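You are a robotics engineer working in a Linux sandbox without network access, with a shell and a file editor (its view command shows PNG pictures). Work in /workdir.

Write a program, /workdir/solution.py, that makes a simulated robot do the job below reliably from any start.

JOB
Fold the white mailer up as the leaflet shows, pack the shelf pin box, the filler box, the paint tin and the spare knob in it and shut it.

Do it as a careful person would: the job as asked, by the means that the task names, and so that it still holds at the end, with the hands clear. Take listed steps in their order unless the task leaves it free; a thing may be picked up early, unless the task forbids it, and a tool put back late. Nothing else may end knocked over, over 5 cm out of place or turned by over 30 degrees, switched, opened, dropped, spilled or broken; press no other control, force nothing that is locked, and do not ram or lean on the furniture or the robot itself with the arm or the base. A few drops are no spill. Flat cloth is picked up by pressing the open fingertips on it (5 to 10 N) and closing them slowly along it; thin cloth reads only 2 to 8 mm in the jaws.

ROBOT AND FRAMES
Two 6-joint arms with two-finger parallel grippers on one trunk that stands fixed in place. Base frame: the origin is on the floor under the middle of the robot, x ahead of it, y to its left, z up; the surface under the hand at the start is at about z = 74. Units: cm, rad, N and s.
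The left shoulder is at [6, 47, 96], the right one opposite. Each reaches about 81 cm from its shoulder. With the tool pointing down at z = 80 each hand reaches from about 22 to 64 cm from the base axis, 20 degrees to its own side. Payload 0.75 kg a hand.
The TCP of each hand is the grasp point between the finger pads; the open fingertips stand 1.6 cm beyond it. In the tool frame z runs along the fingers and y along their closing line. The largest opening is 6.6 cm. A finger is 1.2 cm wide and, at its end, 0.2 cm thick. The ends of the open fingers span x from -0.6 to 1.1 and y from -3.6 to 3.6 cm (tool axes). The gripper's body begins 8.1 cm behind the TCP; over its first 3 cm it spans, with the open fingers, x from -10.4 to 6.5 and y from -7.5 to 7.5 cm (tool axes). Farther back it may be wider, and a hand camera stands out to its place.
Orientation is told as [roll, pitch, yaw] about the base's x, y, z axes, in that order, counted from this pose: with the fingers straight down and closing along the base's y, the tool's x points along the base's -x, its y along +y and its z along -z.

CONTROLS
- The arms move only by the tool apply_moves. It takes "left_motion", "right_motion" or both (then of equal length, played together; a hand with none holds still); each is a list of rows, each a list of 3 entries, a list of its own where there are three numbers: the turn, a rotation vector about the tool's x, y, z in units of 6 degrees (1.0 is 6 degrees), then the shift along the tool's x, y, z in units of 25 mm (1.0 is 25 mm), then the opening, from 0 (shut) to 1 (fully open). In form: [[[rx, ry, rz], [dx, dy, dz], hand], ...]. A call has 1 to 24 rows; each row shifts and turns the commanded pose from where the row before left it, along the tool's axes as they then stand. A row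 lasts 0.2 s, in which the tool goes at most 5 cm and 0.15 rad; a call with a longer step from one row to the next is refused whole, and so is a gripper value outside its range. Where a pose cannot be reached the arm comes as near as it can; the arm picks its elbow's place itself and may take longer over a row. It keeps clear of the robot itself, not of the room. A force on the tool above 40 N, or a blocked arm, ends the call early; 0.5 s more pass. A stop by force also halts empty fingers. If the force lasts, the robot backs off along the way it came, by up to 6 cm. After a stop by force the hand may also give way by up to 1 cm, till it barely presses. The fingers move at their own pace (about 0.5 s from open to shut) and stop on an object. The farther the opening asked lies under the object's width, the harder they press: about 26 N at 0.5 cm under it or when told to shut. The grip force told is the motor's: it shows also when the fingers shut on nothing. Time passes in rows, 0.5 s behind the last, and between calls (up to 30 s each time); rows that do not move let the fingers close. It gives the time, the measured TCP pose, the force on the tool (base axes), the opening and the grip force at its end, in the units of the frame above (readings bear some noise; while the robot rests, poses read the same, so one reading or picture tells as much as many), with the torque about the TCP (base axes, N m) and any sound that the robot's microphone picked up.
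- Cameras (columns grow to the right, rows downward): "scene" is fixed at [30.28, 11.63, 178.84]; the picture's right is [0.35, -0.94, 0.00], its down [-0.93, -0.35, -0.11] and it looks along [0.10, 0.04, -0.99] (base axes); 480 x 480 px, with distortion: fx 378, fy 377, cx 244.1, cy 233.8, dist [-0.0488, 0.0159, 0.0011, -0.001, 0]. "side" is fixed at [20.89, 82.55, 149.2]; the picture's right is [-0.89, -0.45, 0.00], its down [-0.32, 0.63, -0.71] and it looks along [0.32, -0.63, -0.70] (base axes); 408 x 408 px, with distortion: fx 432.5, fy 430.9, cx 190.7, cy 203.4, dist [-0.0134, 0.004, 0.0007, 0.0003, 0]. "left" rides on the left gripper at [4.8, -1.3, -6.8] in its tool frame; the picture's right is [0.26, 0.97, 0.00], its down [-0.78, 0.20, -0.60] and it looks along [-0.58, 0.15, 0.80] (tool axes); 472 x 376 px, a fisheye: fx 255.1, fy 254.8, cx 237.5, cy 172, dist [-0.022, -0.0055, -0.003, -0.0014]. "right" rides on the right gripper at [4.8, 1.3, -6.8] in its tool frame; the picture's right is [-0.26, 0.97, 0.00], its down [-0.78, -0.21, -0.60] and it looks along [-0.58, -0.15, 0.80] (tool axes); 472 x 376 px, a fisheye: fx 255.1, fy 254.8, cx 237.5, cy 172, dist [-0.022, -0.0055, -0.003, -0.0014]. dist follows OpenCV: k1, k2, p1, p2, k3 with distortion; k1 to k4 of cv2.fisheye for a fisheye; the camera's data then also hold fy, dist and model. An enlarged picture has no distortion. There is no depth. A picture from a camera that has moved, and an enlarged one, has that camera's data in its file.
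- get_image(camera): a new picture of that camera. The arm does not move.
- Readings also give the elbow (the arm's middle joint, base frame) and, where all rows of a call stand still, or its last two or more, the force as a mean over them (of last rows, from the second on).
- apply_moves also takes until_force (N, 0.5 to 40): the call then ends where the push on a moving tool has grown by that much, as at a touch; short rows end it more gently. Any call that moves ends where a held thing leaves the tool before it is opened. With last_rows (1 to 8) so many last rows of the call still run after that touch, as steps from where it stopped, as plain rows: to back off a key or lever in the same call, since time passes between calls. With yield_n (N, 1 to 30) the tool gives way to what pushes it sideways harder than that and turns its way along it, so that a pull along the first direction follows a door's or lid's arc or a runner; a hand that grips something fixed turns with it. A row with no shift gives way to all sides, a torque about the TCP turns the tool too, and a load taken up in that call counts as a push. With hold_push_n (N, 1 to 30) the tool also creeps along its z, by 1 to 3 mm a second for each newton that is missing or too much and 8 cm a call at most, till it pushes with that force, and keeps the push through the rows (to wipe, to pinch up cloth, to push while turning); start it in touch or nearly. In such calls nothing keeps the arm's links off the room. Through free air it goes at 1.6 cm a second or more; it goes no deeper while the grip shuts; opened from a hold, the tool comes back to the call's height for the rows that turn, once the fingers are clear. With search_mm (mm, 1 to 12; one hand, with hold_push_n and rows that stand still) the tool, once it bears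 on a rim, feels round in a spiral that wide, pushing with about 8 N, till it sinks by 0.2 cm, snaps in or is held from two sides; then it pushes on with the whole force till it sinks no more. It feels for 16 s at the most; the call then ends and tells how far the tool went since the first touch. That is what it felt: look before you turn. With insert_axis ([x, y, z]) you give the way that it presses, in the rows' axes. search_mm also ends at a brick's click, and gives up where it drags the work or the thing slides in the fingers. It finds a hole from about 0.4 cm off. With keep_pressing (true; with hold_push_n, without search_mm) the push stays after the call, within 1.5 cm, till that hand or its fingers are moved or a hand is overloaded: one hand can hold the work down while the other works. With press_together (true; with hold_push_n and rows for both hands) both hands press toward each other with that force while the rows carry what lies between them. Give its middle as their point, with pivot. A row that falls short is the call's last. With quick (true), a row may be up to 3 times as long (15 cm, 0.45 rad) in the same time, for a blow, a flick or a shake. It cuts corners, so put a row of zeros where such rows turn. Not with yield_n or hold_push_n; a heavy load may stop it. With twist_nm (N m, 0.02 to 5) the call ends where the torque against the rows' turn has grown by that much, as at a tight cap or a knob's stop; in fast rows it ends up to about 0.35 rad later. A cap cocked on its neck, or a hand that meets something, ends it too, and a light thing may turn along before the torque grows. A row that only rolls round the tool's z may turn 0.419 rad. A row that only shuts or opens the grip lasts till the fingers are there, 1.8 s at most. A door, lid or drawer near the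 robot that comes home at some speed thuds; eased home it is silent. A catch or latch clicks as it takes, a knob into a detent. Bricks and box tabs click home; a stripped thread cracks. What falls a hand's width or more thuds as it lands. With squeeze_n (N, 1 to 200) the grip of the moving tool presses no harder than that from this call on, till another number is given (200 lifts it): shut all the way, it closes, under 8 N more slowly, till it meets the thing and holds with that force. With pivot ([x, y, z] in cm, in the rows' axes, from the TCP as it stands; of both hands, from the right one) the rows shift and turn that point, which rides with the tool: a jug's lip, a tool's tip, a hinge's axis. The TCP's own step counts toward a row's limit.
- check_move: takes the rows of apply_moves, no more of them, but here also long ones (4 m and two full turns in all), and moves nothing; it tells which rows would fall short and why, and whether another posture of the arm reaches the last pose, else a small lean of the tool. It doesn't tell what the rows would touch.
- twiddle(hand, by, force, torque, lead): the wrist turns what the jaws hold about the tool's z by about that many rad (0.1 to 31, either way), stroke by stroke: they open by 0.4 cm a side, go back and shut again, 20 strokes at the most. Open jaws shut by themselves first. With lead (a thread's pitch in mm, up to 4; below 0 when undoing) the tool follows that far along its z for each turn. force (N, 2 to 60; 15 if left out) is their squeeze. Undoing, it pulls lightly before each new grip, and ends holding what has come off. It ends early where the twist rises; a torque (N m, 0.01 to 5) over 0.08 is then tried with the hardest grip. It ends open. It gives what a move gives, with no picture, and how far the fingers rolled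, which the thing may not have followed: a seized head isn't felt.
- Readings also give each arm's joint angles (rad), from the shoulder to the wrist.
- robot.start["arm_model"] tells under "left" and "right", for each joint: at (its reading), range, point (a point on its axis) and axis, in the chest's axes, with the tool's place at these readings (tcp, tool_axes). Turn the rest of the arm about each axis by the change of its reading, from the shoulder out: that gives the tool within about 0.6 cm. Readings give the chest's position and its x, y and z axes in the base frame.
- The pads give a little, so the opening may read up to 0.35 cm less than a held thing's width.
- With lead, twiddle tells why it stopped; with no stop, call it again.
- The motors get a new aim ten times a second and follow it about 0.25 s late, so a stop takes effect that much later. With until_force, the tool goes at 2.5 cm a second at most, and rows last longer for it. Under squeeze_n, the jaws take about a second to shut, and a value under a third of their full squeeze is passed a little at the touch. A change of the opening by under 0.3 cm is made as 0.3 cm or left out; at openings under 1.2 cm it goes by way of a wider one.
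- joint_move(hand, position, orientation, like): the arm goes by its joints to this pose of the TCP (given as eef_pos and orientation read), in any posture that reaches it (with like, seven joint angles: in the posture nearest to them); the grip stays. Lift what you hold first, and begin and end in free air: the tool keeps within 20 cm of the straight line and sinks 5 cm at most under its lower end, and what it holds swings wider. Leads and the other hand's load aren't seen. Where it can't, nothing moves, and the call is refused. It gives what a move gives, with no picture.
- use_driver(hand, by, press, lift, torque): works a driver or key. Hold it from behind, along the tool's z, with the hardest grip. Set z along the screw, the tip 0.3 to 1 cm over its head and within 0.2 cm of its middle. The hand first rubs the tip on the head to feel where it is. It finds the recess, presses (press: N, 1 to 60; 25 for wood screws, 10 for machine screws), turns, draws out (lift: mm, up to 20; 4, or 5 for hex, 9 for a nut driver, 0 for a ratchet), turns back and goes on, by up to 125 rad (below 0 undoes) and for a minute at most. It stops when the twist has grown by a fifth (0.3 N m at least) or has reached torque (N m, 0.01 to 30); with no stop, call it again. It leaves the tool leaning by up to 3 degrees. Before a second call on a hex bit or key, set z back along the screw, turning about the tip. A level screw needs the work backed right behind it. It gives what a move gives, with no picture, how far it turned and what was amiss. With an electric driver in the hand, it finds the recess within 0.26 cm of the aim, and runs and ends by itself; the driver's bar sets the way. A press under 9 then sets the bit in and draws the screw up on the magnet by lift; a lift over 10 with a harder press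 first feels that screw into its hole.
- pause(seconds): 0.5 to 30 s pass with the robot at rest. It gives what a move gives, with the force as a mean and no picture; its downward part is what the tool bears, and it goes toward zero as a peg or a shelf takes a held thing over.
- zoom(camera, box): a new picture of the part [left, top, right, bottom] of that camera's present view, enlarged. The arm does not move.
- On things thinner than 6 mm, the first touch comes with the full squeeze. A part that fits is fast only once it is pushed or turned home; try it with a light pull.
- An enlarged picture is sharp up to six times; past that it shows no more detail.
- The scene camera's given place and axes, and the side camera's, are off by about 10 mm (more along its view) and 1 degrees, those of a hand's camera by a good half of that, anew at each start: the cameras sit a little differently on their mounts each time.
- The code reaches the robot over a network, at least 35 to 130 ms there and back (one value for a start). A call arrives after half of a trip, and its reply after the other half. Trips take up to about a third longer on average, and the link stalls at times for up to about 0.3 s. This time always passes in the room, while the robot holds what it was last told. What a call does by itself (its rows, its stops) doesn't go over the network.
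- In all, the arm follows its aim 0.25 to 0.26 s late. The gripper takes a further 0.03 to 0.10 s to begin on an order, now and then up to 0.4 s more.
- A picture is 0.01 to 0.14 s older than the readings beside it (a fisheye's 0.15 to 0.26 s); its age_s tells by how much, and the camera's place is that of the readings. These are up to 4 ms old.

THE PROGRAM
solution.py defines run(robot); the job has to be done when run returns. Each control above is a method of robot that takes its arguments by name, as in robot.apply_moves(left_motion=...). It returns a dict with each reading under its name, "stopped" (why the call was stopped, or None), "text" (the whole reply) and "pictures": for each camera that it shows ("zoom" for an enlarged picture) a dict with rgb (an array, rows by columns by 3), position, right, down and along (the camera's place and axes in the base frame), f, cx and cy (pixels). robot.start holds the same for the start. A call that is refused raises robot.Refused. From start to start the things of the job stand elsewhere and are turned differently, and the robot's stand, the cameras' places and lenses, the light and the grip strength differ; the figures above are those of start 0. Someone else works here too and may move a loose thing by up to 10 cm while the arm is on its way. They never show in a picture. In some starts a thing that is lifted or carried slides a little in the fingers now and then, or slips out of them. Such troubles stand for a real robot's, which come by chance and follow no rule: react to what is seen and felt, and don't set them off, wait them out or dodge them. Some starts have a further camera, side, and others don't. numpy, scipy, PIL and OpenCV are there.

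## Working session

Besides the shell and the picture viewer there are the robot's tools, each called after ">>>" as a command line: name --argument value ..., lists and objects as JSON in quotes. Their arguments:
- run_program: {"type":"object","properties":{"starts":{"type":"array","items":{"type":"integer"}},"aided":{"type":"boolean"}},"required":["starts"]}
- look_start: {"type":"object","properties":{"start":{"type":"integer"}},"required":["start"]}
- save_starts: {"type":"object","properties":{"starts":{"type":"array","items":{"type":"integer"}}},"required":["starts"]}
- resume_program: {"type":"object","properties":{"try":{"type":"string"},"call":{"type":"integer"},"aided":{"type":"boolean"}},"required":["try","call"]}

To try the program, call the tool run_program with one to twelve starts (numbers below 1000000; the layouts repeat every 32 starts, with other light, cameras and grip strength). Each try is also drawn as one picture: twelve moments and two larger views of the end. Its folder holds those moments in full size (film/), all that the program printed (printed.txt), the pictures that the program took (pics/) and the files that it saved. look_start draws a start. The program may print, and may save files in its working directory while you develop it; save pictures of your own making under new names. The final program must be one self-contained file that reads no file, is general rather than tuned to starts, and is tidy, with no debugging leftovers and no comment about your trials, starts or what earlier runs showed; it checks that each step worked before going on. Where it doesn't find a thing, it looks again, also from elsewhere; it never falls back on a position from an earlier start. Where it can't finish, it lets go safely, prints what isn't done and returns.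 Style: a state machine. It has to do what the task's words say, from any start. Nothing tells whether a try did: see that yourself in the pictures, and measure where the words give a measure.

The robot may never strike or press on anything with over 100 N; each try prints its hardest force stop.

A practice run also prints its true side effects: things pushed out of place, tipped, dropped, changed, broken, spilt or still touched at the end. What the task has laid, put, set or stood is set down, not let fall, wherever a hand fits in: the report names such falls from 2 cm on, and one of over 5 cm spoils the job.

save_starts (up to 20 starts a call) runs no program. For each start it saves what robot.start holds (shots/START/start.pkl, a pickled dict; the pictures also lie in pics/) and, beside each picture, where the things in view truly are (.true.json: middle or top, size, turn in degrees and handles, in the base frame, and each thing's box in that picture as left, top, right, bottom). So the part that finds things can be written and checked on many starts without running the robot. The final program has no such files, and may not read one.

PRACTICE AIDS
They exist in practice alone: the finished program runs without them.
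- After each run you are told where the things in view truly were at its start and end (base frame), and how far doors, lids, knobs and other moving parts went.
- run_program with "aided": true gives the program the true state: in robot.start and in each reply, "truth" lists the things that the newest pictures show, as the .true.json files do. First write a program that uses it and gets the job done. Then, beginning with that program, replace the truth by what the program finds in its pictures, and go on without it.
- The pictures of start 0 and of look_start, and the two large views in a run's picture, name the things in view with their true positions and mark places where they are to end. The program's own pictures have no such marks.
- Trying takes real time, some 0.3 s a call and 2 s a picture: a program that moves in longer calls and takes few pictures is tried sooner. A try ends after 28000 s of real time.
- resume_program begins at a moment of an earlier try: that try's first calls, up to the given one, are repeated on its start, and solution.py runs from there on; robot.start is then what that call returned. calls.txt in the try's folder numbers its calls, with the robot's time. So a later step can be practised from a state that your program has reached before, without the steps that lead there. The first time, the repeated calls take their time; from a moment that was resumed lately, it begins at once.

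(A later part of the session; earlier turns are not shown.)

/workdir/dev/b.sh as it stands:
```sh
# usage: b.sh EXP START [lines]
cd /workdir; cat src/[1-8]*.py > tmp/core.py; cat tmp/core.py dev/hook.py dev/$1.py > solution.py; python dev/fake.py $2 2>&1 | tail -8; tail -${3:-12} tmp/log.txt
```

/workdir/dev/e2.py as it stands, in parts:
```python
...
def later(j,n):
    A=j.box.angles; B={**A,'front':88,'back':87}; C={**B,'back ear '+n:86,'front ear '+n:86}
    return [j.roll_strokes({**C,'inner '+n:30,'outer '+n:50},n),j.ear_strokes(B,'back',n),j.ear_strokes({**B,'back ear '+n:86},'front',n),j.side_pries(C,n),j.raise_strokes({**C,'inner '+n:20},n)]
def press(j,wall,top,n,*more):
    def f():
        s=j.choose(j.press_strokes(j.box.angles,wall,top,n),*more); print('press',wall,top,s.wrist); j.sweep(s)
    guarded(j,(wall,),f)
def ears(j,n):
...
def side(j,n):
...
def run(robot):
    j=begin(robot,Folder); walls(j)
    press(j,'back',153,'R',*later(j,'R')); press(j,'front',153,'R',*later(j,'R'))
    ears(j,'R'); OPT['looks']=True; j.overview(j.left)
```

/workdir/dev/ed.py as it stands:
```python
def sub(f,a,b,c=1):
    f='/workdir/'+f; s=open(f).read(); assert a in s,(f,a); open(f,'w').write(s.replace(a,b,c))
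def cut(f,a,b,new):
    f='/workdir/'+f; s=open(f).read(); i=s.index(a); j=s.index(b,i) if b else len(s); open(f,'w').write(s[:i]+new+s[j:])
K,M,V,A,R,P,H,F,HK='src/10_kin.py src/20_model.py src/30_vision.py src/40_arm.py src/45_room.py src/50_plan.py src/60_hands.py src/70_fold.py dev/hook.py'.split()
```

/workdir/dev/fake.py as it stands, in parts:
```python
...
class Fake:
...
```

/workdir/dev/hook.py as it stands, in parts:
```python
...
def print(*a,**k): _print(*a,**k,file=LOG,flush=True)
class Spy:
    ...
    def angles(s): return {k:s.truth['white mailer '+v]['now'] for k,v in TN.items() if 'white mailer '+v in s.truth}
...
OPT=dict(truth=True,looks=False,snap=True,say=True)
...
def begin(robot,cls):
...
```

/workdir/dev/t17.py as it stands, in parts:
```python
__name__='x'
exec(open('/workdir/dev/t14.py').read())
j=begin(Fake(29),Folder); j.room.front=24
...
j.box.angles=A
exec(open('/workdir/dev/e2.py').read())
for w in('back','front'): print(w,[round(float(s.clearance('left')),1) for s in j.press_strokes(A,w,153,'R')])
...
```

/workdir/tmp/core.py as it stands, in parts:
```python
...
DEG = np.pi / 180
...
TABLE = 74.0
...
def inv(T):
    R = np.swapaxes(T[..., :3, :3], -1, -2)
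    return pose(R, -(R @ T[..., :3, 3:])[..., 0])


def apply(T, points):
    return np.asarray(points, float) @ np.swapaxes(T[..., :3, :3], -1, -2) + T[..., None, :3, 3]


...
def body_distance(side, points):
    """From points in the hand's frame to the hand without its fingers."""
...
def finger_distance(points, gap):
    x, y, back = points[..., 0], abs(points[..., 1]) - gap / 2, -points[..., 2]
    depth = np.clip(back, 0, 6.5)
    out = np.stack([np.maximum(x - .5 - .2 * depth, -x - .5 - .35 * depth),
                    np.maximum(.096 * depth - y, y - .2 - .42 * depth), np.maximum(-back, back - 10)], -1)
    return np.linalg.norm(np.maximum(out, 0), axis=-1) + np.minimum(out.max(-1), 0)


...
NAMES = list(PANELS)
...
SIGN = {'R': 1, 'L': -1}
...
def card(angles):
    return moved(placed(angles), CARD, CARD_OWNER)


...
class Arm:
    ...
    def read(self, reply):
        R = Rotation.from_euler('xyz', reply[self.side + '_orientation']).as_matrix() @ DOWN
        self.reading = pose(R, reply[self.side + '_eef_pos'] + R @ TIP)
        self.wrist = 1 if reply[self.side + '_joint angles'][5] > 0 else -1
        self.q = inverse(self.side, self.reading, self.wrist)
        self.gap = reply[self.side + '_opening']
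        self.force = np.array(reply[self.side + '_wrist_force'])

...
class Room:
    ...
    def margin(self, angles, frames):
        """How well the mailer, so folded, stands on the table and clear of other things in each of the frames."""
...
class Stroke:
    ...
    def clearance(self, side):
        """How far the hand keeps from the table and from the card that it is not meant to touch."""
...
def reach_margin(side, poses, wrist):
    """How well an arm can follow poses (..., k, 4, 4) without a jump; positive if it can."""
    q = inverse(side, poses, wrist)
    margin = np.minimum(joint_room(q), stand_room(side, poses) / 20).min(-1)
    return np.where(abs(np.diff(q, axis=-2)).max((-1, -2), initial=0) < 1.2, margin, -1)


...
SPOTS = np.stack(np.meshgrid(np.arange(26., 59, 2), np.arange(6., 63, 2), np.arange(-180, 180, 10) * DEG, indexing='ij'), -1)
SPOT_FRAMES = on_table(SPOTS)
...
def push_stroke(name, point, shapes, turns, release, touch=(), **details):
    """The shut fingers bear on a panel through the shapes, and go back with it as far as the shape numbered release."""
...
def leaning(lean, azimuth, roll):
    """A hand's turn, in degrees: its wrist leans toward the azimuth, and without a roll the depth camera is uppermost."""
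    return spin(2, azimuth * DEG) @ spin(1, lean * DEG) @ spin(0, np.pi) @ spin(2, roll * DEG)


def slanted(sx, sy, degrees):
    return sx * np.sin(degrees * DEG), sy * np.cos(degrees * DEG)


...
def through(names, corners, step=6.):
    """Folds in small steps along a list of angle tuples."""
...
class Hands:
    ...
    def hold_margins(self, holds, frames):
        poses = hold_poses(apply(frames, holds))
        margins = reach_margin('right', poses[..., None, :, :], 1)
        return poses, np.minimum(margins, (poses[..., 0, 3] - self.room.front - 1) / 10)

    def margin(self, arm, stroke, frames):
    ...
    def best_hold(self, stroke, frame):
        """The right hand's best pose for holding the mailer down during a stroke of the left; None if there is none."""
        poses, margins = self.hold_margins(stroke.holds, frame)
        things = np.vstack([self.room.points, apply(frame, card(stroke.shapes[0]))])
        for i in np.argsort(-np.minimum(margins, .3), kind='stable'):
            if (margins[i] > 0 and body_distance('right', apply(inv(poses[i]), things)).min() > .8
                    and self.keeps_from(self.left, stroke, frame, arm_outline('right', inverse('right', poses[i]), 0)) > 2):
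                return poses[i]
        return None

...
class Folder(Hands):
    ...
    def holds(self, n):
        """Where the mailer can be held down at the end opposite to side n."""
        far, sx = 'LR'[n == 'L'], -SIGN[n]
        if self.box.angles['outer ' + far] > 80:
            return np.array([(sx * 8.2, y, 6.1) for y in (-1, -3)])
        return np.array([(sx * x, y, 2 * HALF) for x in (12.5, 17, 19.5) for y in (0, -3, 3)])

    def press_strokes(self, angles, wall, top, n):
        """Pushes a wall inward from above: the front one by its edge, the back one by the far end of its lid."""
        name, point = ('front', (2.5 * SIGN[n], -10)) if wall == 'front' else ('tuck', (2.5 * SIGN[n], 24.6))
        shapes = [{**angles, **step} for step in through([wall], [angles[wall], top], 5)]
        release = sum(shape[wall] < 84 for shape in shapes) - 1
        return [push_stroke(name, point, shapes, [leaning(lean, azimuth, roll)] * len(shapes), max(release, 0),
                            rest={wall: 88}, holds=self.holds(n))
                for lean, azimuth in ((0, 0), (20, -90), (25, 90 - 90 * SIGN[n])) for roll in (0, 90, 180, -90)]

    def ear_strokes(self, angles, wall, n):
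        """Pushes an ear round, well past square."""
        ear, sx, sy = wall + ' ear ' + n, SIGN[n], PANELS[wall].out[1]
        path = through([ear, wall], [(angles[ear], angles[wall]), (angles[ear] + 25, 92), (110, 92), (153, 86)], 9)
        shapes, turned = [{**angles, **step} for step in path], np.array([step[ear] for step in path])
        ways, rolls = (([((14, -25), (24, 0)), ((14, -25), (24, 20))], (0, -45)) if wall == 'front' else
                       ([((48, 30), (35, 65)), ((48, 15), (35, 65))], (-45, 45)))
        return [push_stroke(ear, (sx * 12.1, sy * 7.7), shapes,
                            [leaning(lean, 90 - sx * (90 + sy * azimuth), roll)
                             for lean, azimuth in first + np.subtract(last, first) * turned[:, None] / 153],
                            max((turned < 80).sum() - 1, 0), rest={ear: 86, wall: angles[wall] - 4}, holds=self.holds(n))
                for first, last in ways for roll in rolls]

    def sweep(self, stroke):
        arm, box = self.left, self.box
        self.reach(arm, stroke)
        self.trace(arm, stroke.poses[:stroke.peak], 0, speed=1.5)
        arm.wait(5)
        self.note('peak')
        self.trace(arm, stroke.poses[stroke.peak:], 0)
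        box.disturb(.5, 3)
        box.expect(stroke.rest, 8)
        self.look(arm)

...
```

```bash
cd /workdir && cut -c1-220 runs/041_start29/log.txt; ls runs/041_start29
```

```text
begin TRUE [54.3, 63.1, 74.1] 68 F=80 B=79 feL=9 beL=9
  look12l  0.79/167 est [53.7 62.8] 69  TRUE [54.3, 63.1, 74.1] 68 F=80 B=79 feL=9 beL=9
drag by front to [44. 26. 80.]
  look14l  0.82/80 est [54.3 62.4] 68  TRUE [54.3, 63.1, 74.1] 68 F=80 B=79 feL=9 beL=9
  look20l  0.64/56 est [43.9 25.1] 80 B=78 TRUE [44.3, 25.7, 74.1] 80 F=78 B=75 feL=9 beL=9
press back 153 1
  look26r  0.88/75 est [44.2 25.5] 81  TRUE [44.3, 25.7, 74.1] 80 F=78? B=75? feL=9 beL=9
  held@29 gap 0.00 Fz 16 TRUE [44.3, 25.6, 74.2] 80 F=78? B=75? feL=9 beL=9
  look30l  0.82/97 est [44.5 25.5] 81  TRUE [44.3, 25.6, 74.2] 80 F=78? B=75? feL=9 beL=9
  peak@34 gap 0.00 Fz 1 TRUE [44.8, 25.7, 74.2] 79 F=78 B=75? L=22 T=-7 feL=9 beL=-5
  look36l  0.58/67 est [44.8 25.6] 79 L=-1 T=-1 beL=9 TRUE [44.8, 25.7, 74.2] 79 F=78? B=75? L=10 T=-10 feL=9 beL=5
    with truth False 0.53
TROUBLE the hand does not fit in
  trouble@37 gap 0.00 Fz -5 TRUE [44.8, 25.7, 74.2] 79 F=78? B=75? L=10 T=-10 feL=9 beL=5
  look43l  0.82/143 est [44.5 25.2] 80  TRUE [44.8, 25.7, 74.2] 79 F=78? B=81? L=10 T=-10 feL=9 beL=5
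TROUBLE the hand does not fit in
  trouble@44 gap 6.40 Fz -1 TRUE [44.8, 25.7, 74.2] 79 F=78? B=81? L=10 T=-10 feL=9 beL=5
  look52l  0.77/184 est [44.6 25.3] 79  TRUE [44.8, 25.7, 74.2] 79 F=78 B=81? L=10 T=-10 feL=9 beL=5
TROUBLE the hand does not fit in
  trouble@53 gap 6.40 Fz 0 TRUE [44.8, 25.7, 74.2] 79 F=78 B=81? L=10 T=-10 feL=9 beL=5
  look58l  0.78/180 est [44.7 25.5] 80  TRUE [44.8, 25.7, 74.2] 79 F=78 B=81? L=10 T=-10 feL=9 beL=5
TROUBLE the hand does not fit in
  trouble@59 gap 6.40 Fz 2 TRUE [44.8, 25.7, 74.2] 79 F=78 B=81? L=10 T=-10 feL=9 beL=5
  look64l  0.76/176 est [44.8 25.6] 80  TRUE [44.8, 25.7, 74.2] 79 F=78 B=81? L=10 T=-10 feL=9 beL=5
calls.txt
film
film.png
log.txt
looks.pkl
m.png
pics
printed.txt
solution.py
```

View /workdir/runs/041_start29/m.png

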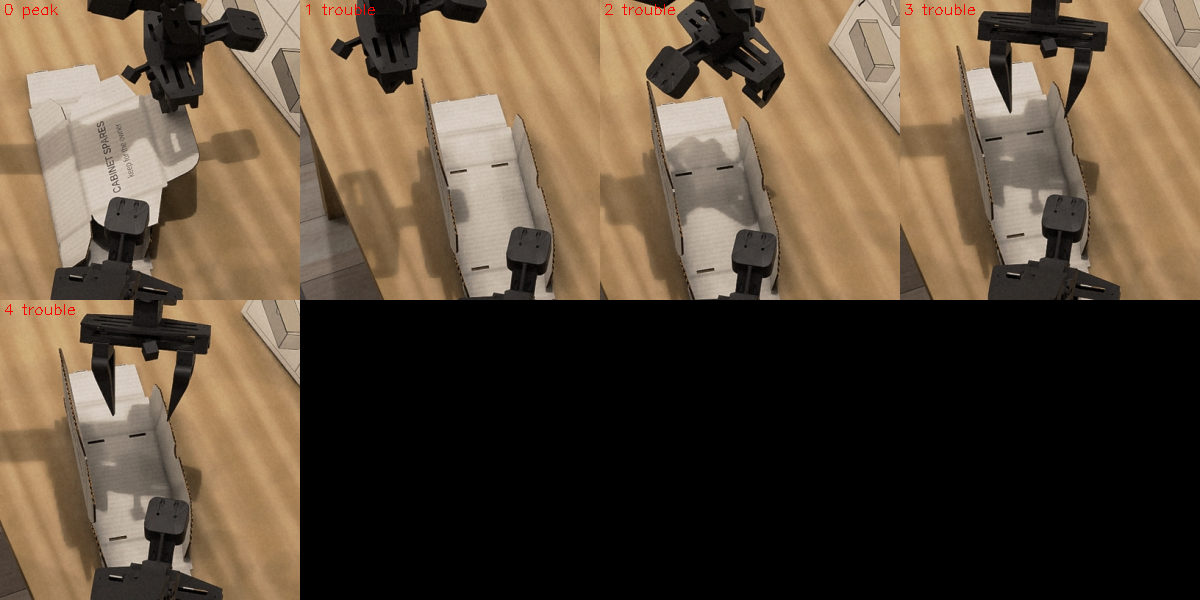

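```bash
cd /workdir && cut -c1-200 runs/040_start29/log.txt | sed 's/\[[0-9., -]*\]//g; s/  */ /g' | head -50
```

```text
begin TRUE 68 F=80 B=79 feL=9 beL=9
 look12l 0.80/169 est 69 TRUE 68 F=80 B=79 feL=9 beL=9
drag by front to 
 look14l 0.83/79 est 69 TRUE 68 F=80 B=79 feL=9 beL=9
 look21l 0.89/58 est 70 B=79 TRUE 70 F=78 B=76 feL=9 beL=9
ear back ear R 1
 look27r 0.89/104 est 70 TRUE 70 F=78? B=76? feL=9 beL=9
 held@30 gap 0.00 Fz 14 TRUE 70 F=78? B=76? feL=9 beL=9
 look31l 0.69/81 est 70 TRUE 70 F=78? B=76? feL=9 beL=9
 peak@34 gap 0.00 Fz 4 TRUE 67 tilt 3 F=78? B=91 feL=9 beL=9? oL=3 beR=69
 look36l 0.65/84 est 63 beR=86 TRUE 64 F=78? B=91? feL=9 beL=9 beR=38
 with truth True 0.76
ear back ear R 1
 look38l 0.85/105 est 64 TRUE 64 F=78? B=91? feL=9 beL=9? beR=38
 peak@41 gap 0.00 Fz -4 TRUE 64 F=78? B=68 feL=9 beL=9? beR=147
 look43l FAIL 0.51/84 est 64 TRUE 64 F=78? B=68? feL=9 beL=9? beR=86
 with truth False 0.52
ear front ear R 1
 look45l 0.72/69 est 64 TRUE 64 F=78 B=68? feL=9 beL=9 beR=86?
 peak@48 gap 0.00 Fz 4 TRUE 64 F=69 B=68 feL=9 beL=9? feR=152 beR=86
 look50l 0.65/88 est 64 TRUE 64 F=69? B=68? feL=9 beL=9 feR=89 beR=86
pry 1
 look52l 0.76/59 est 64 TRUE 64 F=69? B=68? feL=9 beL=9 feR=89 beR=86
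 look56l 0.83/56 est 64 TRUE 64 F=69? B=68? feL=9 beL=9 feR=89 beR=86
 miss out 0.26 along -0.63 z -0.01 tilt 0.3 F push 10
 lifted@60 gap 5.33 Fz 17 TRUE 64 F=69? B=68? feL=9 beL=9 feR=89 beR=86 iR=35
 look62l 0.77/47 est 64 TRUE 64 F=69? B=68? feL=9 beL=9? feR=89 beR=86 iR=15
pry 1
 look65l 0.71/59 est 64 TRUE 64 F=69? B=68? feL=9 beL=9 feR=89 beR=86 iR=15
 look69l 0.81/51 est 65 TRUE 64 F=69? B=68? feL=9 beL=9 feR=89 beR=86 iR=15
 miss out -0.21 along -0.38 z -0.03 tilt 0.2 F push 8
 lifted@73 gap 4.98 Fz 15 TRUE 64 F=69? B=68? feL=9 beL=9 feR=89 beR=86 iR=52
 look75l 0.75/44 est 64 TRUE 64 F=69? B=68? feL=9 beL=9? feR=89 beR=86 iR=26
roll 1
 look78l 0.63/78 est 65 TRUE 64 F=69? B=68? feL=9 beL=9 feR=89 beR=86? iR=26
 roll 3/10/26@80 gap 0.00 Fz -6 TRUE 64 F=69? B=68? feL=9 beL=9 feR=89 beR=86 oR=4 tR=3 iR=32
 roll 17/27/28@82 gap 0.00 Fz -4 TRUE 64 tilt 1 F=69? B=68? feL=9 beL=9 feR=89 beR=86 oR=11 tR=11 iR=51
 roll 40/32/32@84 gap 0.00 Fz -3 TRUE 64 F=69? B=68? feL=9 beL=9? feR=89 beR=86 oR=36 tR=13 iR=59
 roll 61/34/34@86 gap 0.80 Fz -1 TRUE 64 F=69? B=68? feL=9 beL=9? feR=89 beR=86 oR=61 tR=12 iR=59
 roll 82/37/37@88 gap 5.10 Fz -2 TRUE 64 F=69? B=68? feL=9 beL=9? feR=89 beR=87 oR=85 tR=11 iR=59
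 roll 90/51/51@90 gap 6.28 Fz 4 TRUE 64 F=69 B=68? feL=9 beL=9? feR=96 beR=96 oR=92 tR=13 iR=85
 roll 90/66/66@92 gap 3.84 Fz 5 TRUE 64 F=69 B=68? feL=9 beL=9? feR=90 beR=90 oR=90 tR=12 iR=114
 roll 90/78/82@94 gap 2.95 Fz 16 TRUE 64 F=69 B=68? feL=9 beL=9? feR=90 beR=90 oR=90 tR=15 iR=121
 squeezed@97 gap 2.68 Fz 12 TRUE 64 F=70 B=68? feL=9 beL=9? feR=89 beR=89 oR=90 tR=24 iR=116
```

```bash
cd /workdir
cat > dev/t18.py <<'E'
__name__='x'
exec(open('/workdir/dev/t14.py').read())
j=begin(Fake(29),Folder); j.room.front=24
exec(open('/workdir/dev/e2.py').read())
A={**dict.fromkeys(NAMES[1:],0.),'front':78,'back':75}; j.box.angles=A; st=j.room.margin(A,SPOT_FRAMES)
sel=(SPOTS[...,1]<42)&(st>0)&(abs(abs(SPOTS[...,2])-90*DEG)<60*DEG)
def cnt(s,FRS,br): return (reach_margin('left',FRS[:,None]@s.poses[s.keys],br)>.1)
for n in 'RL':
  hm=j.hold_margins(j.holds(n)[3:],SPOT_FRAMES)[1].max(-1); idx=sel&(hm>.1); FRS=SPOT_FRAMES[idx]; ok=np.ones(len(FRS),bool); print(n,len(FRS))
  for g in later(j,n):
    m=np.any([cnt(s,FRS,br) for s in g if s.clearance('left')>.1 for br in(1,-1)],0); ok&=m; print('  ',g[0].name,m.sum(),ok.sum())
  print(SPOTS[idx][ok].min(0)/[1,1,DEG],SPOTS[idx][ok].max(0)/[1,1,DEG])
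  if n=='L': break
  sx=SIGN[n]; shapes=[{**A,**s} for s in through(['back'],[75,153],8)]; f=np.linspace(0,1,len(shapes))[:,None]; out=[]
  for x in (4,7.3):
   for first in [(l,a) for l in(45,55,62) for a in(30,50,70,90)]:
    for last in [(l,a) for l in(15,30) for a in(0,45,90)]:
     for roll in (0,-45,45,90,-90,135,-135,180):
      s=push_stroke('back',(sx*x,10.2),shapes,[leaning(l,90-sx*(90-a),roll) for l,a in first+np.subtract(last,first)*f],1)
      c=s.clearance('left')
      if c>.5:
        for br in(1,-1): m=cnt(s,FRS,br); out.append((int((m&ok).sum()),int(m.sum()),x,first,last,roll,br,round(float(c),1)))
  print(*sorted(out)[::-1][:12],sep='\n')
E
time python dev/t18.py
```

```text
begin TRUE [46.4, 25.6, 74.1] -66 
R 642
   inner R 480 480
   back ear R 317 316
   front ear R 438 316
   inner R 535 316
   inner R 375 300
[32.  6. 60.] [ 54.  36. 120.]
(71, 260, 7.3, (55, 50), (30, 0), -45, -1, 0.6)
(67, 281, 7.3, (55, 50), (15, 0), -45, 1, 0.6)
(67, 254, 7.3, (55, 50), (30, 0), -45, 1, 0.6)
(65, 290, 7.3, (55, 50), (30, 45), -45, 1, 0.6)
(65, 288, 7.3, (55, 50), (30, 45), -45, -1, 0.6)
(63, 286, 7.3, (55, 50), (15, 45), -45, 1, 0.6)
(57, 282, 7.3, (62, 50), (30, 45), -90, 1, 0.7)
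(57, 271, 7.3, (62, 50), (15, 0), -90, 1, 0.6)
(57, 242, 7.3, (62, 50), (30, 0), -90, 1, 0.7)
(56, 279, 7.3, (62, 50), (15, 45), -90, 1, 0.7)
(56, 230, 7.3, (62, 50), (30, 0), -90, -1, 0.7)
(49, 243, 7.3, (62, 50), (30, 0), 45, -1, 0.7)
L 617
   inner L 384 384
   back ear L 185 153
   front ear L 400 146
   inner L 32 3
   inner L 329 3
[ 48.  14. -60.] [ 52.  18. -60.]
real	1m7.713s
user	1m4.593s
sys	0m1.997s
```

```bash
cd /workdir && python - <<'E'
exec(open('/workdir/dev/ed.py').read())
cut(F,'    def press_strokes','    def ear_strokes','''    def press_strokes(self, angles, wall, top, n):
        """Pushes a wall inward, near its upper edge."""
        sx = SIGN[n]
        path = through([wall], [angles[wall], top], 5)
        shapes, turned = [{**angles, **step} for step in path], np.array([step[wall] for step in path])
        if wall == 'front':
            point, ways = (2.5 * sx, -10.1), [((lean, azimuth), (lean, azimuth), roll) for lean, azimuth in ((20, -90), (25, -45))
                                              for roll in (0, 90, 180, -90)]
        else:
            point, ways = (7.3 * sx, 10.2), [((57, 52), last, -45) for last in ((15, 0), (30, 45))] + [((62, 50), (30, 45), -90)]
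        return [push_stroke(wall, point, shapes, turning(first, last, roll, sx, (turned - 75) / 78), max((turned < 84).sum() - 1, 0),
                            rest={wall: 88}, holds=self.holds(n)) for first, last, roll in ways]

''')
sub(H,"def slanted(",'''def turning(first, last, roll, sx, shares):
    """Turns on the way from one (lean, azimuth) to another, mirrored for the side with sx = -1."""
    return [leaning(lean, 90 - sx * (90 - azimuth), sx * roll)
            for lean, azimuth in first + np.subtract(last, first) * shares[:, None]]


def slanted(''')
cut(F,"        ways, rolls = (([((14","    def sweep",'''        ways, rolls = (([((14, 25), (24, 0)), ((14, 25), (24, -20))], (-45, 0)) if wall == 'front' else
                       ([((48, 30), (35, 65)), ((48, 15), (35, 65))], (-45, 45)))
        return [push_stroke(ear, (sx * 12.1, sy * 7.7), shapes, turning(first, last, roll, sx, turned / 153),
                            max((turned < 80).sum() - 1, 0), rest={ear: 86, wall: angles[wall] - 4}, holds=self.holds(n))
                for first, last in ways for roll in rolls]

''')
sub(H,"""        things = np.vstack([self.room.points, apply(frame, card(stroke.shapes[0]))])
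""","""        swept = np.vstack([card(stroke.shapes[k]) for k in stroke.keys[::2]])
        things = np.vstack([self.room.points, apply(frame, swept[swept[:, 2] > 1])])
""")
sub(H,"""            if (margins[i] > 0 and body_distance('right', apply(inv(poses[i]), things)).min() > .8
""","""            near = apply(inv(poses[i]), things)
            if (margins[i] > 0 and body_distance('right', near).min() > .8
                    and (poses[i, 2, 3] > TABLE + 3 or finger_distance(near, 0).min() > .8)
""")
sub('dev/e2.py',"    ears(j,'R'); OPT","""    ears(j,'R')
    for w in('back','front'):
        if j.box.angles[w]<86.5: press(j,w,99,'R',*later(j,'R')[:1])
    OPT""")
E
export NOW='{"front wall":80,"back wall":79,"left front ear":9}' AT='[54.3,63.1,68]'; time sh dev/b.sh e2 29 30
```

```text
ear failed
begin TRUE [54.3, 63.1, 74.1] 68 F=80 B=79 feL=9
TROUBLE the hand does not fit in
TROUBLE the hand does not fit in
TROUBLE the hand does not fit in
TROUBLE the hand does not fit in
TROUBLE the hand does not fit in
real	0m6.579s
user	0m6.465s
sys	0m0.087s
```

```bash
cd /workdir && python - <<'E'
exec(open('/workdir/dev/ed.py').read())
sub(F,"[((14, 25), (24, 0)), ((14, 25), (24, -20))]","[((14, -25), (24, 0)), ((14, -25), (24, 20))]")
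sub(F,"[((48, 30), (35, 65)), ((48, 15), (35, 65))]","[((48, -30), (35, -65)), ((48, -15), (35, -65))]")
E
export NOW='{"front wall":80,"back wall":79,"left front ear":9}' AT='[54.3,63.1,68]'; time sh dev/b.sh e2 29 30
```

```text
FAKE ok 47 calls 82.40000000000063
begin TRUE [54.3, 63.1, 74.1] 68 F=80 B=79 feL=9
drag by front to [42. 32. 70.]
press back 153 1
press front 153 1
ear back ear R 1
ear front ear R 1
press back 99 1
press front 99 1
real	0m37.500s
user	0m36.179s
sys	0m0.650s
```

```bash
cd /workdir && python - <<'E'
exec(open('/workdir/dev/ed.py').read())
sub('dev/e2.py',"    OPT['looks']=True","    side(j,'R'); OPT['looks']=True")
E
export NOW='{"front wall":80,"back wall":79,"left front ear":9}' AT='[54.3,63.1,68]'; time sh dev/b.sh e2 29 8
cat > dev/lg.sh <<'E'
# usage: lg.sh RUN [from-line] [n]
cat /workdir/runs/$1*/log.txt | tail -n +${2:-1} | head -${3:-70} | sed -E 's/est \[[^]]*\] -?[0-9]+//; s/, 74\.[0-9]\]/]/; s/ [A-Za-z]+=-?[0-9]+\?//g; s/  */ /g; s/TRUE/|/' | cut -c1-170
E
```

```text
FAKE ok 79 calls 115.0000000000011
ear front ear R 1
press back 99 1
press front 99 1
pry 1
    miss out -0.45 along -1.37 z -2.07 tilt -0.9 F [-0. -0.  1.] push 12
    miss out -0.31 along -0.95 z -1.46 tilt -0.6 F [-0. -0.  1.] push 12
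raise 1
roll 1
real	0m38.200s
user	0m36.809s
sys	0m0.753s
```

>>> resume_program --try "039_start29" --call 318 --aided true

```text
start 29: the program crashed; ended at 1011 s after 209 calls; force stops 0; side effects: spares left inner is still touched; picture: runs/042_start29/film.png
truly, at the start (base frame, cm): white mailer middle [46.4, 25.6, 74.1], turned -66.0 degrees; shelf pin box middle [46.0, -19.1, 75.4], turned 152.0 degrees; white mailer inside top [46.8, 25.8, 74.3], turned -66.0 degrees; filler box middle [39.9, -14.3, 75.3], turned -125.0 degrees; paint tin middle [51.1, -10.9, 75.5], turned 148.0 degrees; spare knob middle [44.9, -6.6, 75.5], turned 148.0 degrees; white mailer front wall middle [38.9, 22.2, 74.1], turned to 0.0 degrees (shut 90.0, open 0.0); white mailer right front ear middle [43.4, 12.3, 74.1], turned to -0.0 degrees (shut 90.0, open 0.0); white mailer right outer wall middle [51.3, 14.9, 74.1], turned to -0.0 degrees (shut 90.0, open 0.0); white mailer left front ear middle [34.5, 32.1, 74.1], turned to -0.0 degrees (shut 90.0, open 0.0); white mailer right wall top middle [52.6, 11.9, 74.1], turned to 0.0 degrees (shut 90.0, open 0.0); white mailer left outer wall middle [41.6, 36.3, 74.1], turned to -0.0 degrees (shut 90.0, open 0.0); white mailer back wall middle [54.0, 29.0, 74.1], turned to -0.0 degrees (shut 90.0, open 0.0); white mailer right inner wall middle [53.9, 9.0, 74.1], turned to 0.0 degrees (shut 90.0, open 0.0); white mailer right back ear middle [58.3, 19.1, 74.1], turned to 0.0 degrees (shut 90.0, open 0.0); shallow blue tray middle [45.4, -13.0, 74.7], turned 148.0 degrees
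truly, at the end (base frame, cm): white mailer middle [44.0, 21.7, 74.2], turned 54.0 degrees; shelf pin box middle [46.0, -19.1, 75.4], turned 152.0 degrees; white mailer inside top [43.7, 21.9, 74.3], turned 54.0 degrees; filler box middle [39.9, -14.3, 75.3], turned -125.0 degrees; paint tin middle [51.1, -10.9, 75.5], turned 148.0 degrees; spare knob middle [44.9, -6.6, 75.5], turned 148.0 degrees; white mailer left inner wall middle [33.3, 7.0, 74.1], turned to 0.0 degrees (shut 90.0, open 0.0); white mailer left wall top middle [35.2, 9.6, 74.2], turned to -0.0 degrees (shut 90.0, open 0.0); white mailer right wall top middle [52.9, 33.8, 74.2], turned to -1.3 degrees (shut 90.0, open 0.0); white mailer right front ear middle [52.4, 26.2, 77.5], turned to 87.9 degrees (shut 90.0, open 0.0); white mailer right inner wall middle [54.7, 36.4, 74.2], turned to 1.3 degrees (shut 90.0, open 0.0); white mailer right outer wall middle [51.0, 31.2, 74.2], turned to 0.3 degrees (shut 90.0, open 0.0); white mailer left outer wall middle [37.1, 12.2, 74.2], turned to -0.0 degrees (shut 90.0, open 0.0); white mailer left front ear middle [42.4, 9.4, 76.9], turned to 9.2 degrees (shut 90.0, open 0.0); white mailer right back ear middle [46.0, 30.6, 77.4], turned to 93.7 degrees (shut 90.0, open 0.0); white mailer right lid wing middle [43.8, 33.9, 85.1], turned to 11.2 degrees (shut 90.0, open 0.0)
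truly, parts that move: white mailer front wall turns from 90 (shut) to 0 (open) degrees: 0 at the start, 0 to 96.1 on the way, 70.8 at the end; white mailer right front ear turns from 90 (shut) to 0 (open) degrees: -0 at the start, -1.4 to 150.3 on the way, 87.9 at the end; white mailer right outer wall turns from 90 (shut) to 0 (open) degrees: -0 at the start, -0 to 0.5 on the way, 0.3 at the end; white mailer left front ear turns from 90 (shut) to 0 (open) degrees: -0 at the start, -0 to 9.2 on the way, 9.2 at the end; white mailer right wall top turns from 90 (shut) to 0 (open) degrees: 0 at the start, -1.3 to 1.3 on the way, -1.3 at the end; white mailer left outer wall turns from 90 (shut) to 0 (open) degrees: -0 at the start, -0 to 0.8 on the way, -0 at the end; white mailer back wall turns from 90 (shut) to 0 (open) degrees: -0 at the start, -0 to 100.6 on the way, 77.7 at the end; white mailer right inner wall turns from 90 (shut) to 0 (open) degrees: 0 at the start, 0 to 1.5 on the way, 1.3 at the end
pry failed
```

```bash
cd /workdir && sh dev/lg.sh 042 1 100
```

```text
begin | [54.3, 63.1] 68 F=80 B=79 feL=9 beL=9
 look12l 0.80/167 | [54.3, 63.1] 68 F=80 B=79 feL=9 beL=9
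drag by front to [44. 26. 70.]
 look14l 0.78/92 | [54.3, 63.1] 68 F=80 B=79 feL=9 beL=9
 look21l 0.86/63 B=78 | [44.3, 26.1] 69 F=78 B=75 feL=9 beL=9
press back 153 1
 look27r 0.78/114 | [44.3, 26.1] 69 B=75 feL=9 beL=9
 held@30 gap 0.00 Fz 15 | [44.3, 26.1] 69 B=75 feL=9 beL=9
 look31l 0.60/43 | [44.3, 26.1] 69 B=75 feL=9 beL=9
 peak@34 gap 0.00 Fz 7 | [48.2, 25.1] 59 tilt 1 B=101 L=-5 feL=9 wR=26
 look36l FAIL 0.01/0 B=88 wR=1 | [48.3, 25.0] 58 B=79 feL=9 beL=9 wR=13
 with truth False 0.47
drag by front to [36. 20. 80.]
 look42l 0.74/42 | [48.2, 24.9] 58 F=78 B=78 feL=9 beL=9
 look48l 0.82/31 | [36.3, 20.1] 80 F=78 B=77 feL=9 beL=9
press front 153 1
 look53r 0.73/95 | [36.3, 20.1] 80 F=78 feL=9 beL=9
 held@56 gap 0.00 Fz 16 | [36.3, 20.1] 80 F=78 feL=9 beL=9
 look57l 0.87/64 | [36.3, 20.1] 80 F=78 feL=9 beL=9
 peak@60 gap 0.00 Fz 3 | [32.3, 20.0] 91 F=93 B=76 feL=9 beL=9
 look62l FAIL 0.26/25 F=88 | [32.3, 20.0] 91 F=80 feL=9 beL=9
 with truth True 0.79
drag by front to [38. 20. 80.]
 look67l 0.91/69 | [32.3, 20.0] 91 F=80 B=76 feL=9 beL=9
 look73l 0.91/74 | [38.2, 20.6] 79 F=78 B=74 feL=9 beL=9
ear back ear R 1
 look80r 0.92/97 | [38.2, 20.6] 79 feL=9 beL=9 wR=12
 held@83 gap 0.00 Fz 16 | [38.2, 20.6] 79 feL=9 beL=9 wR=12
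 look84l 0.88/34 | [38.2, 20.6] 79 feL=9 beL=9 wR=12
 peak@88 gap 0.00 Fz -4 | [39.0, 20.6] 77 B=68 feL=9 beR=160 wR=11
 look90l 0.84/88 beR=88 | [39.0, 20.6] 77 feL=9 beR=94 wR=11
ear front ear R 1
 look93l 0.87/95 | [39.0, 20.6] 77 F=78 feL=9 beL=9
 peak@96 gap 0.00 Fz 3 | [36.0, 21.1] 86 F=96 feL=9 beL=9 feR=14 beR=94
 look98l FAIL 0.17/25 F=74 feR=86 | [35.6, 21.2] 87 F=80 feL=9 beL=9 feR=14
 with truth True 0.86
ear front ear R 1
 look100l 0.82/91 | [35.6, 21.2] 87 feL=9 beL=9 feR=14 beR=94
 peak@103 gap 0.00 Fz 2 | [35.2, 21.1] 88 F=72 feL=9 beL=9 feR=150 beR=94
 look105l 0.87/123 | [35.2, 21.1] 88 feL=9 beL=9 feR=88 beR=94
drag by front to [42. 22. 60.]
 look112l 0.69/96 | [35.2, 21.1] 88 F=72 B=68 feL=9 beL=9 feR=88 beR=94
 look118l 0.70/111 | [42.0, 22.3] 59 F=71 B=68 feL=9 beL=9 feR=88 beR=94
press back 99 1
 look124r 0.92/98 | [42.0, 22.3] 59 B=68 feL=9 beL=9 beR=94 wR=11
 held@127 gap 0.00 Fz 12 | [42.0, 22.3] 59 B=68 feL=9 beL=9 beR=94 wR=11
 look128l 0.70/43 | [42.0, 22.3] 59 B=68 feL=9 beL=9 beR=94 wR=11
 peak@131 gap 0.00 Fz -5 | [43.7, 21.8] 55 B=77 feL=9 feR=88 beR=94 wR=11
 look133l FAIL 0.54/44 B=88 | [43.7, 21.8] 55 B=78 feL=9 beL=9 beR=94 wR=11
 with truth True 0.62
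TROUBLE the mailer offers no grip
 trouble@134 gap 0.00 Fz -6 | [43.7, 21.8] 55 B=78 feL=9 beL=9 beR=94 wR=11
 look141l 0.73/136 | [43.7, 21.8] 55 F=71 feL=9 beL=9 wR=11
pry 1
 look144l 0.89/66 | [43.7, 21.8] 55 feL=9 beL=9 feR=88 beR=94
 look148l 0.71/43 | [43.8, 21.7] 54 feL=9 beL=9 feR=88 beR=94
 miss out -0.36 along 0.12 z 0.43 tilt -0.2 F [-4. 0. 18.] push 9
 look152l 0.75/44 | [43.8, 21.7] 54 feL=9 beL=9 feR=88 beR=94
 miss out 0.33 along -0.11 z 0.03 tilt -0.2 F [-2. -1. 18.] push 11
 lifted@156 gap 2.52 Fz 11 | [43.8, 21.8] 54 feL=9 beL=9 feR=88 beR=94
 look158l 0.80/43 | [43.8, 21.8] 54 feL=9 feR=88 beR=94 wR=11
pry 1
 look161l 0.82/56 | [43.8, 21.8] 54 feL=9 beL=9 feR=88 beR=94
 look165l 0.74/48 | [43.8, 21.8] 54 feL=9 beL=9 feR=88 beR=94
 miss out -0.81 along -0.01 z 0.37 tilt -0.8 F [-8. 2. 20.] push 9
 look169l 0.79/47 | [43.8, 21.8] 54 feL=9 beL=9 feR=88 beR=94
 miss out 0.53 along -0.37 z -0.05 tilt -0.4 F [-2. -0. 19.] push 11
 lifted@173 gap 2.53 Fz 11 | [43.9, 21.7] 54 feL=9 beL=9 feR=88 beR=94
 look175l 0.82/41 | [43.9, 21.7] 54 feL=9 feR=88 beR=94 wR=11
pry 1
 look178l 0.80/55 | [43.9, 21.7] 54 feL=9 beL=9 feR=88 beR=94
 look182l 0.76/48 | [43.9, 21.7] 54 feL=9 beL=9 feR=88 beR=94
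 miss out -0.84 along -0.05 z 0.35 tilt -0.7 F [-11. 4. 20.] push 7
 look186l 0.77/45 | [44.0, 21.7] 54 feL=9 beL=9 feR=88 beR=94
 miss out 0.49 along -0.17 z -0.07 tilt -0.3 F [-1. 1. 14.] push 11
 lifted@190 gap 2.49 Fz 12 | [44.0, 21.7] 54 feL=9 beL=9 feR=88 beR=94
 look192l 0.86/42 | [44.0, 21.7] 54 feL=9 feR=88 beR=94 wR=11
pry 1
 look195l 0.82/56 | [44.0, 21.7] 54 feL=9 beL=9 feR=88 beR=94
 look199l 0.80/51 | [44.0, 21.7] 54 feL=9 beL=9 feR=88 beR=94
 miss out -0.81 along 0.09 z 0.39 tilt -0.8 F [-4. 2. 20.] push 8
 look203l 0.79/48 | [44.0, 21.7] 54 feL=9 beL=9 feR=88 beR=94
 miss out 0.44 along -0.25 z -0.02 tilt -0.5 F [-11. 2. 17.] push 11
 lifted@207 gap 2.55 Fz 12 | [44.0, 21.7] 54 feL=9 beL=9 feR=88 beR=94
 look209l 0.83/40 | [44.0, 21.7] 54 feL=9 feR=88 beR=94 wR=11
```

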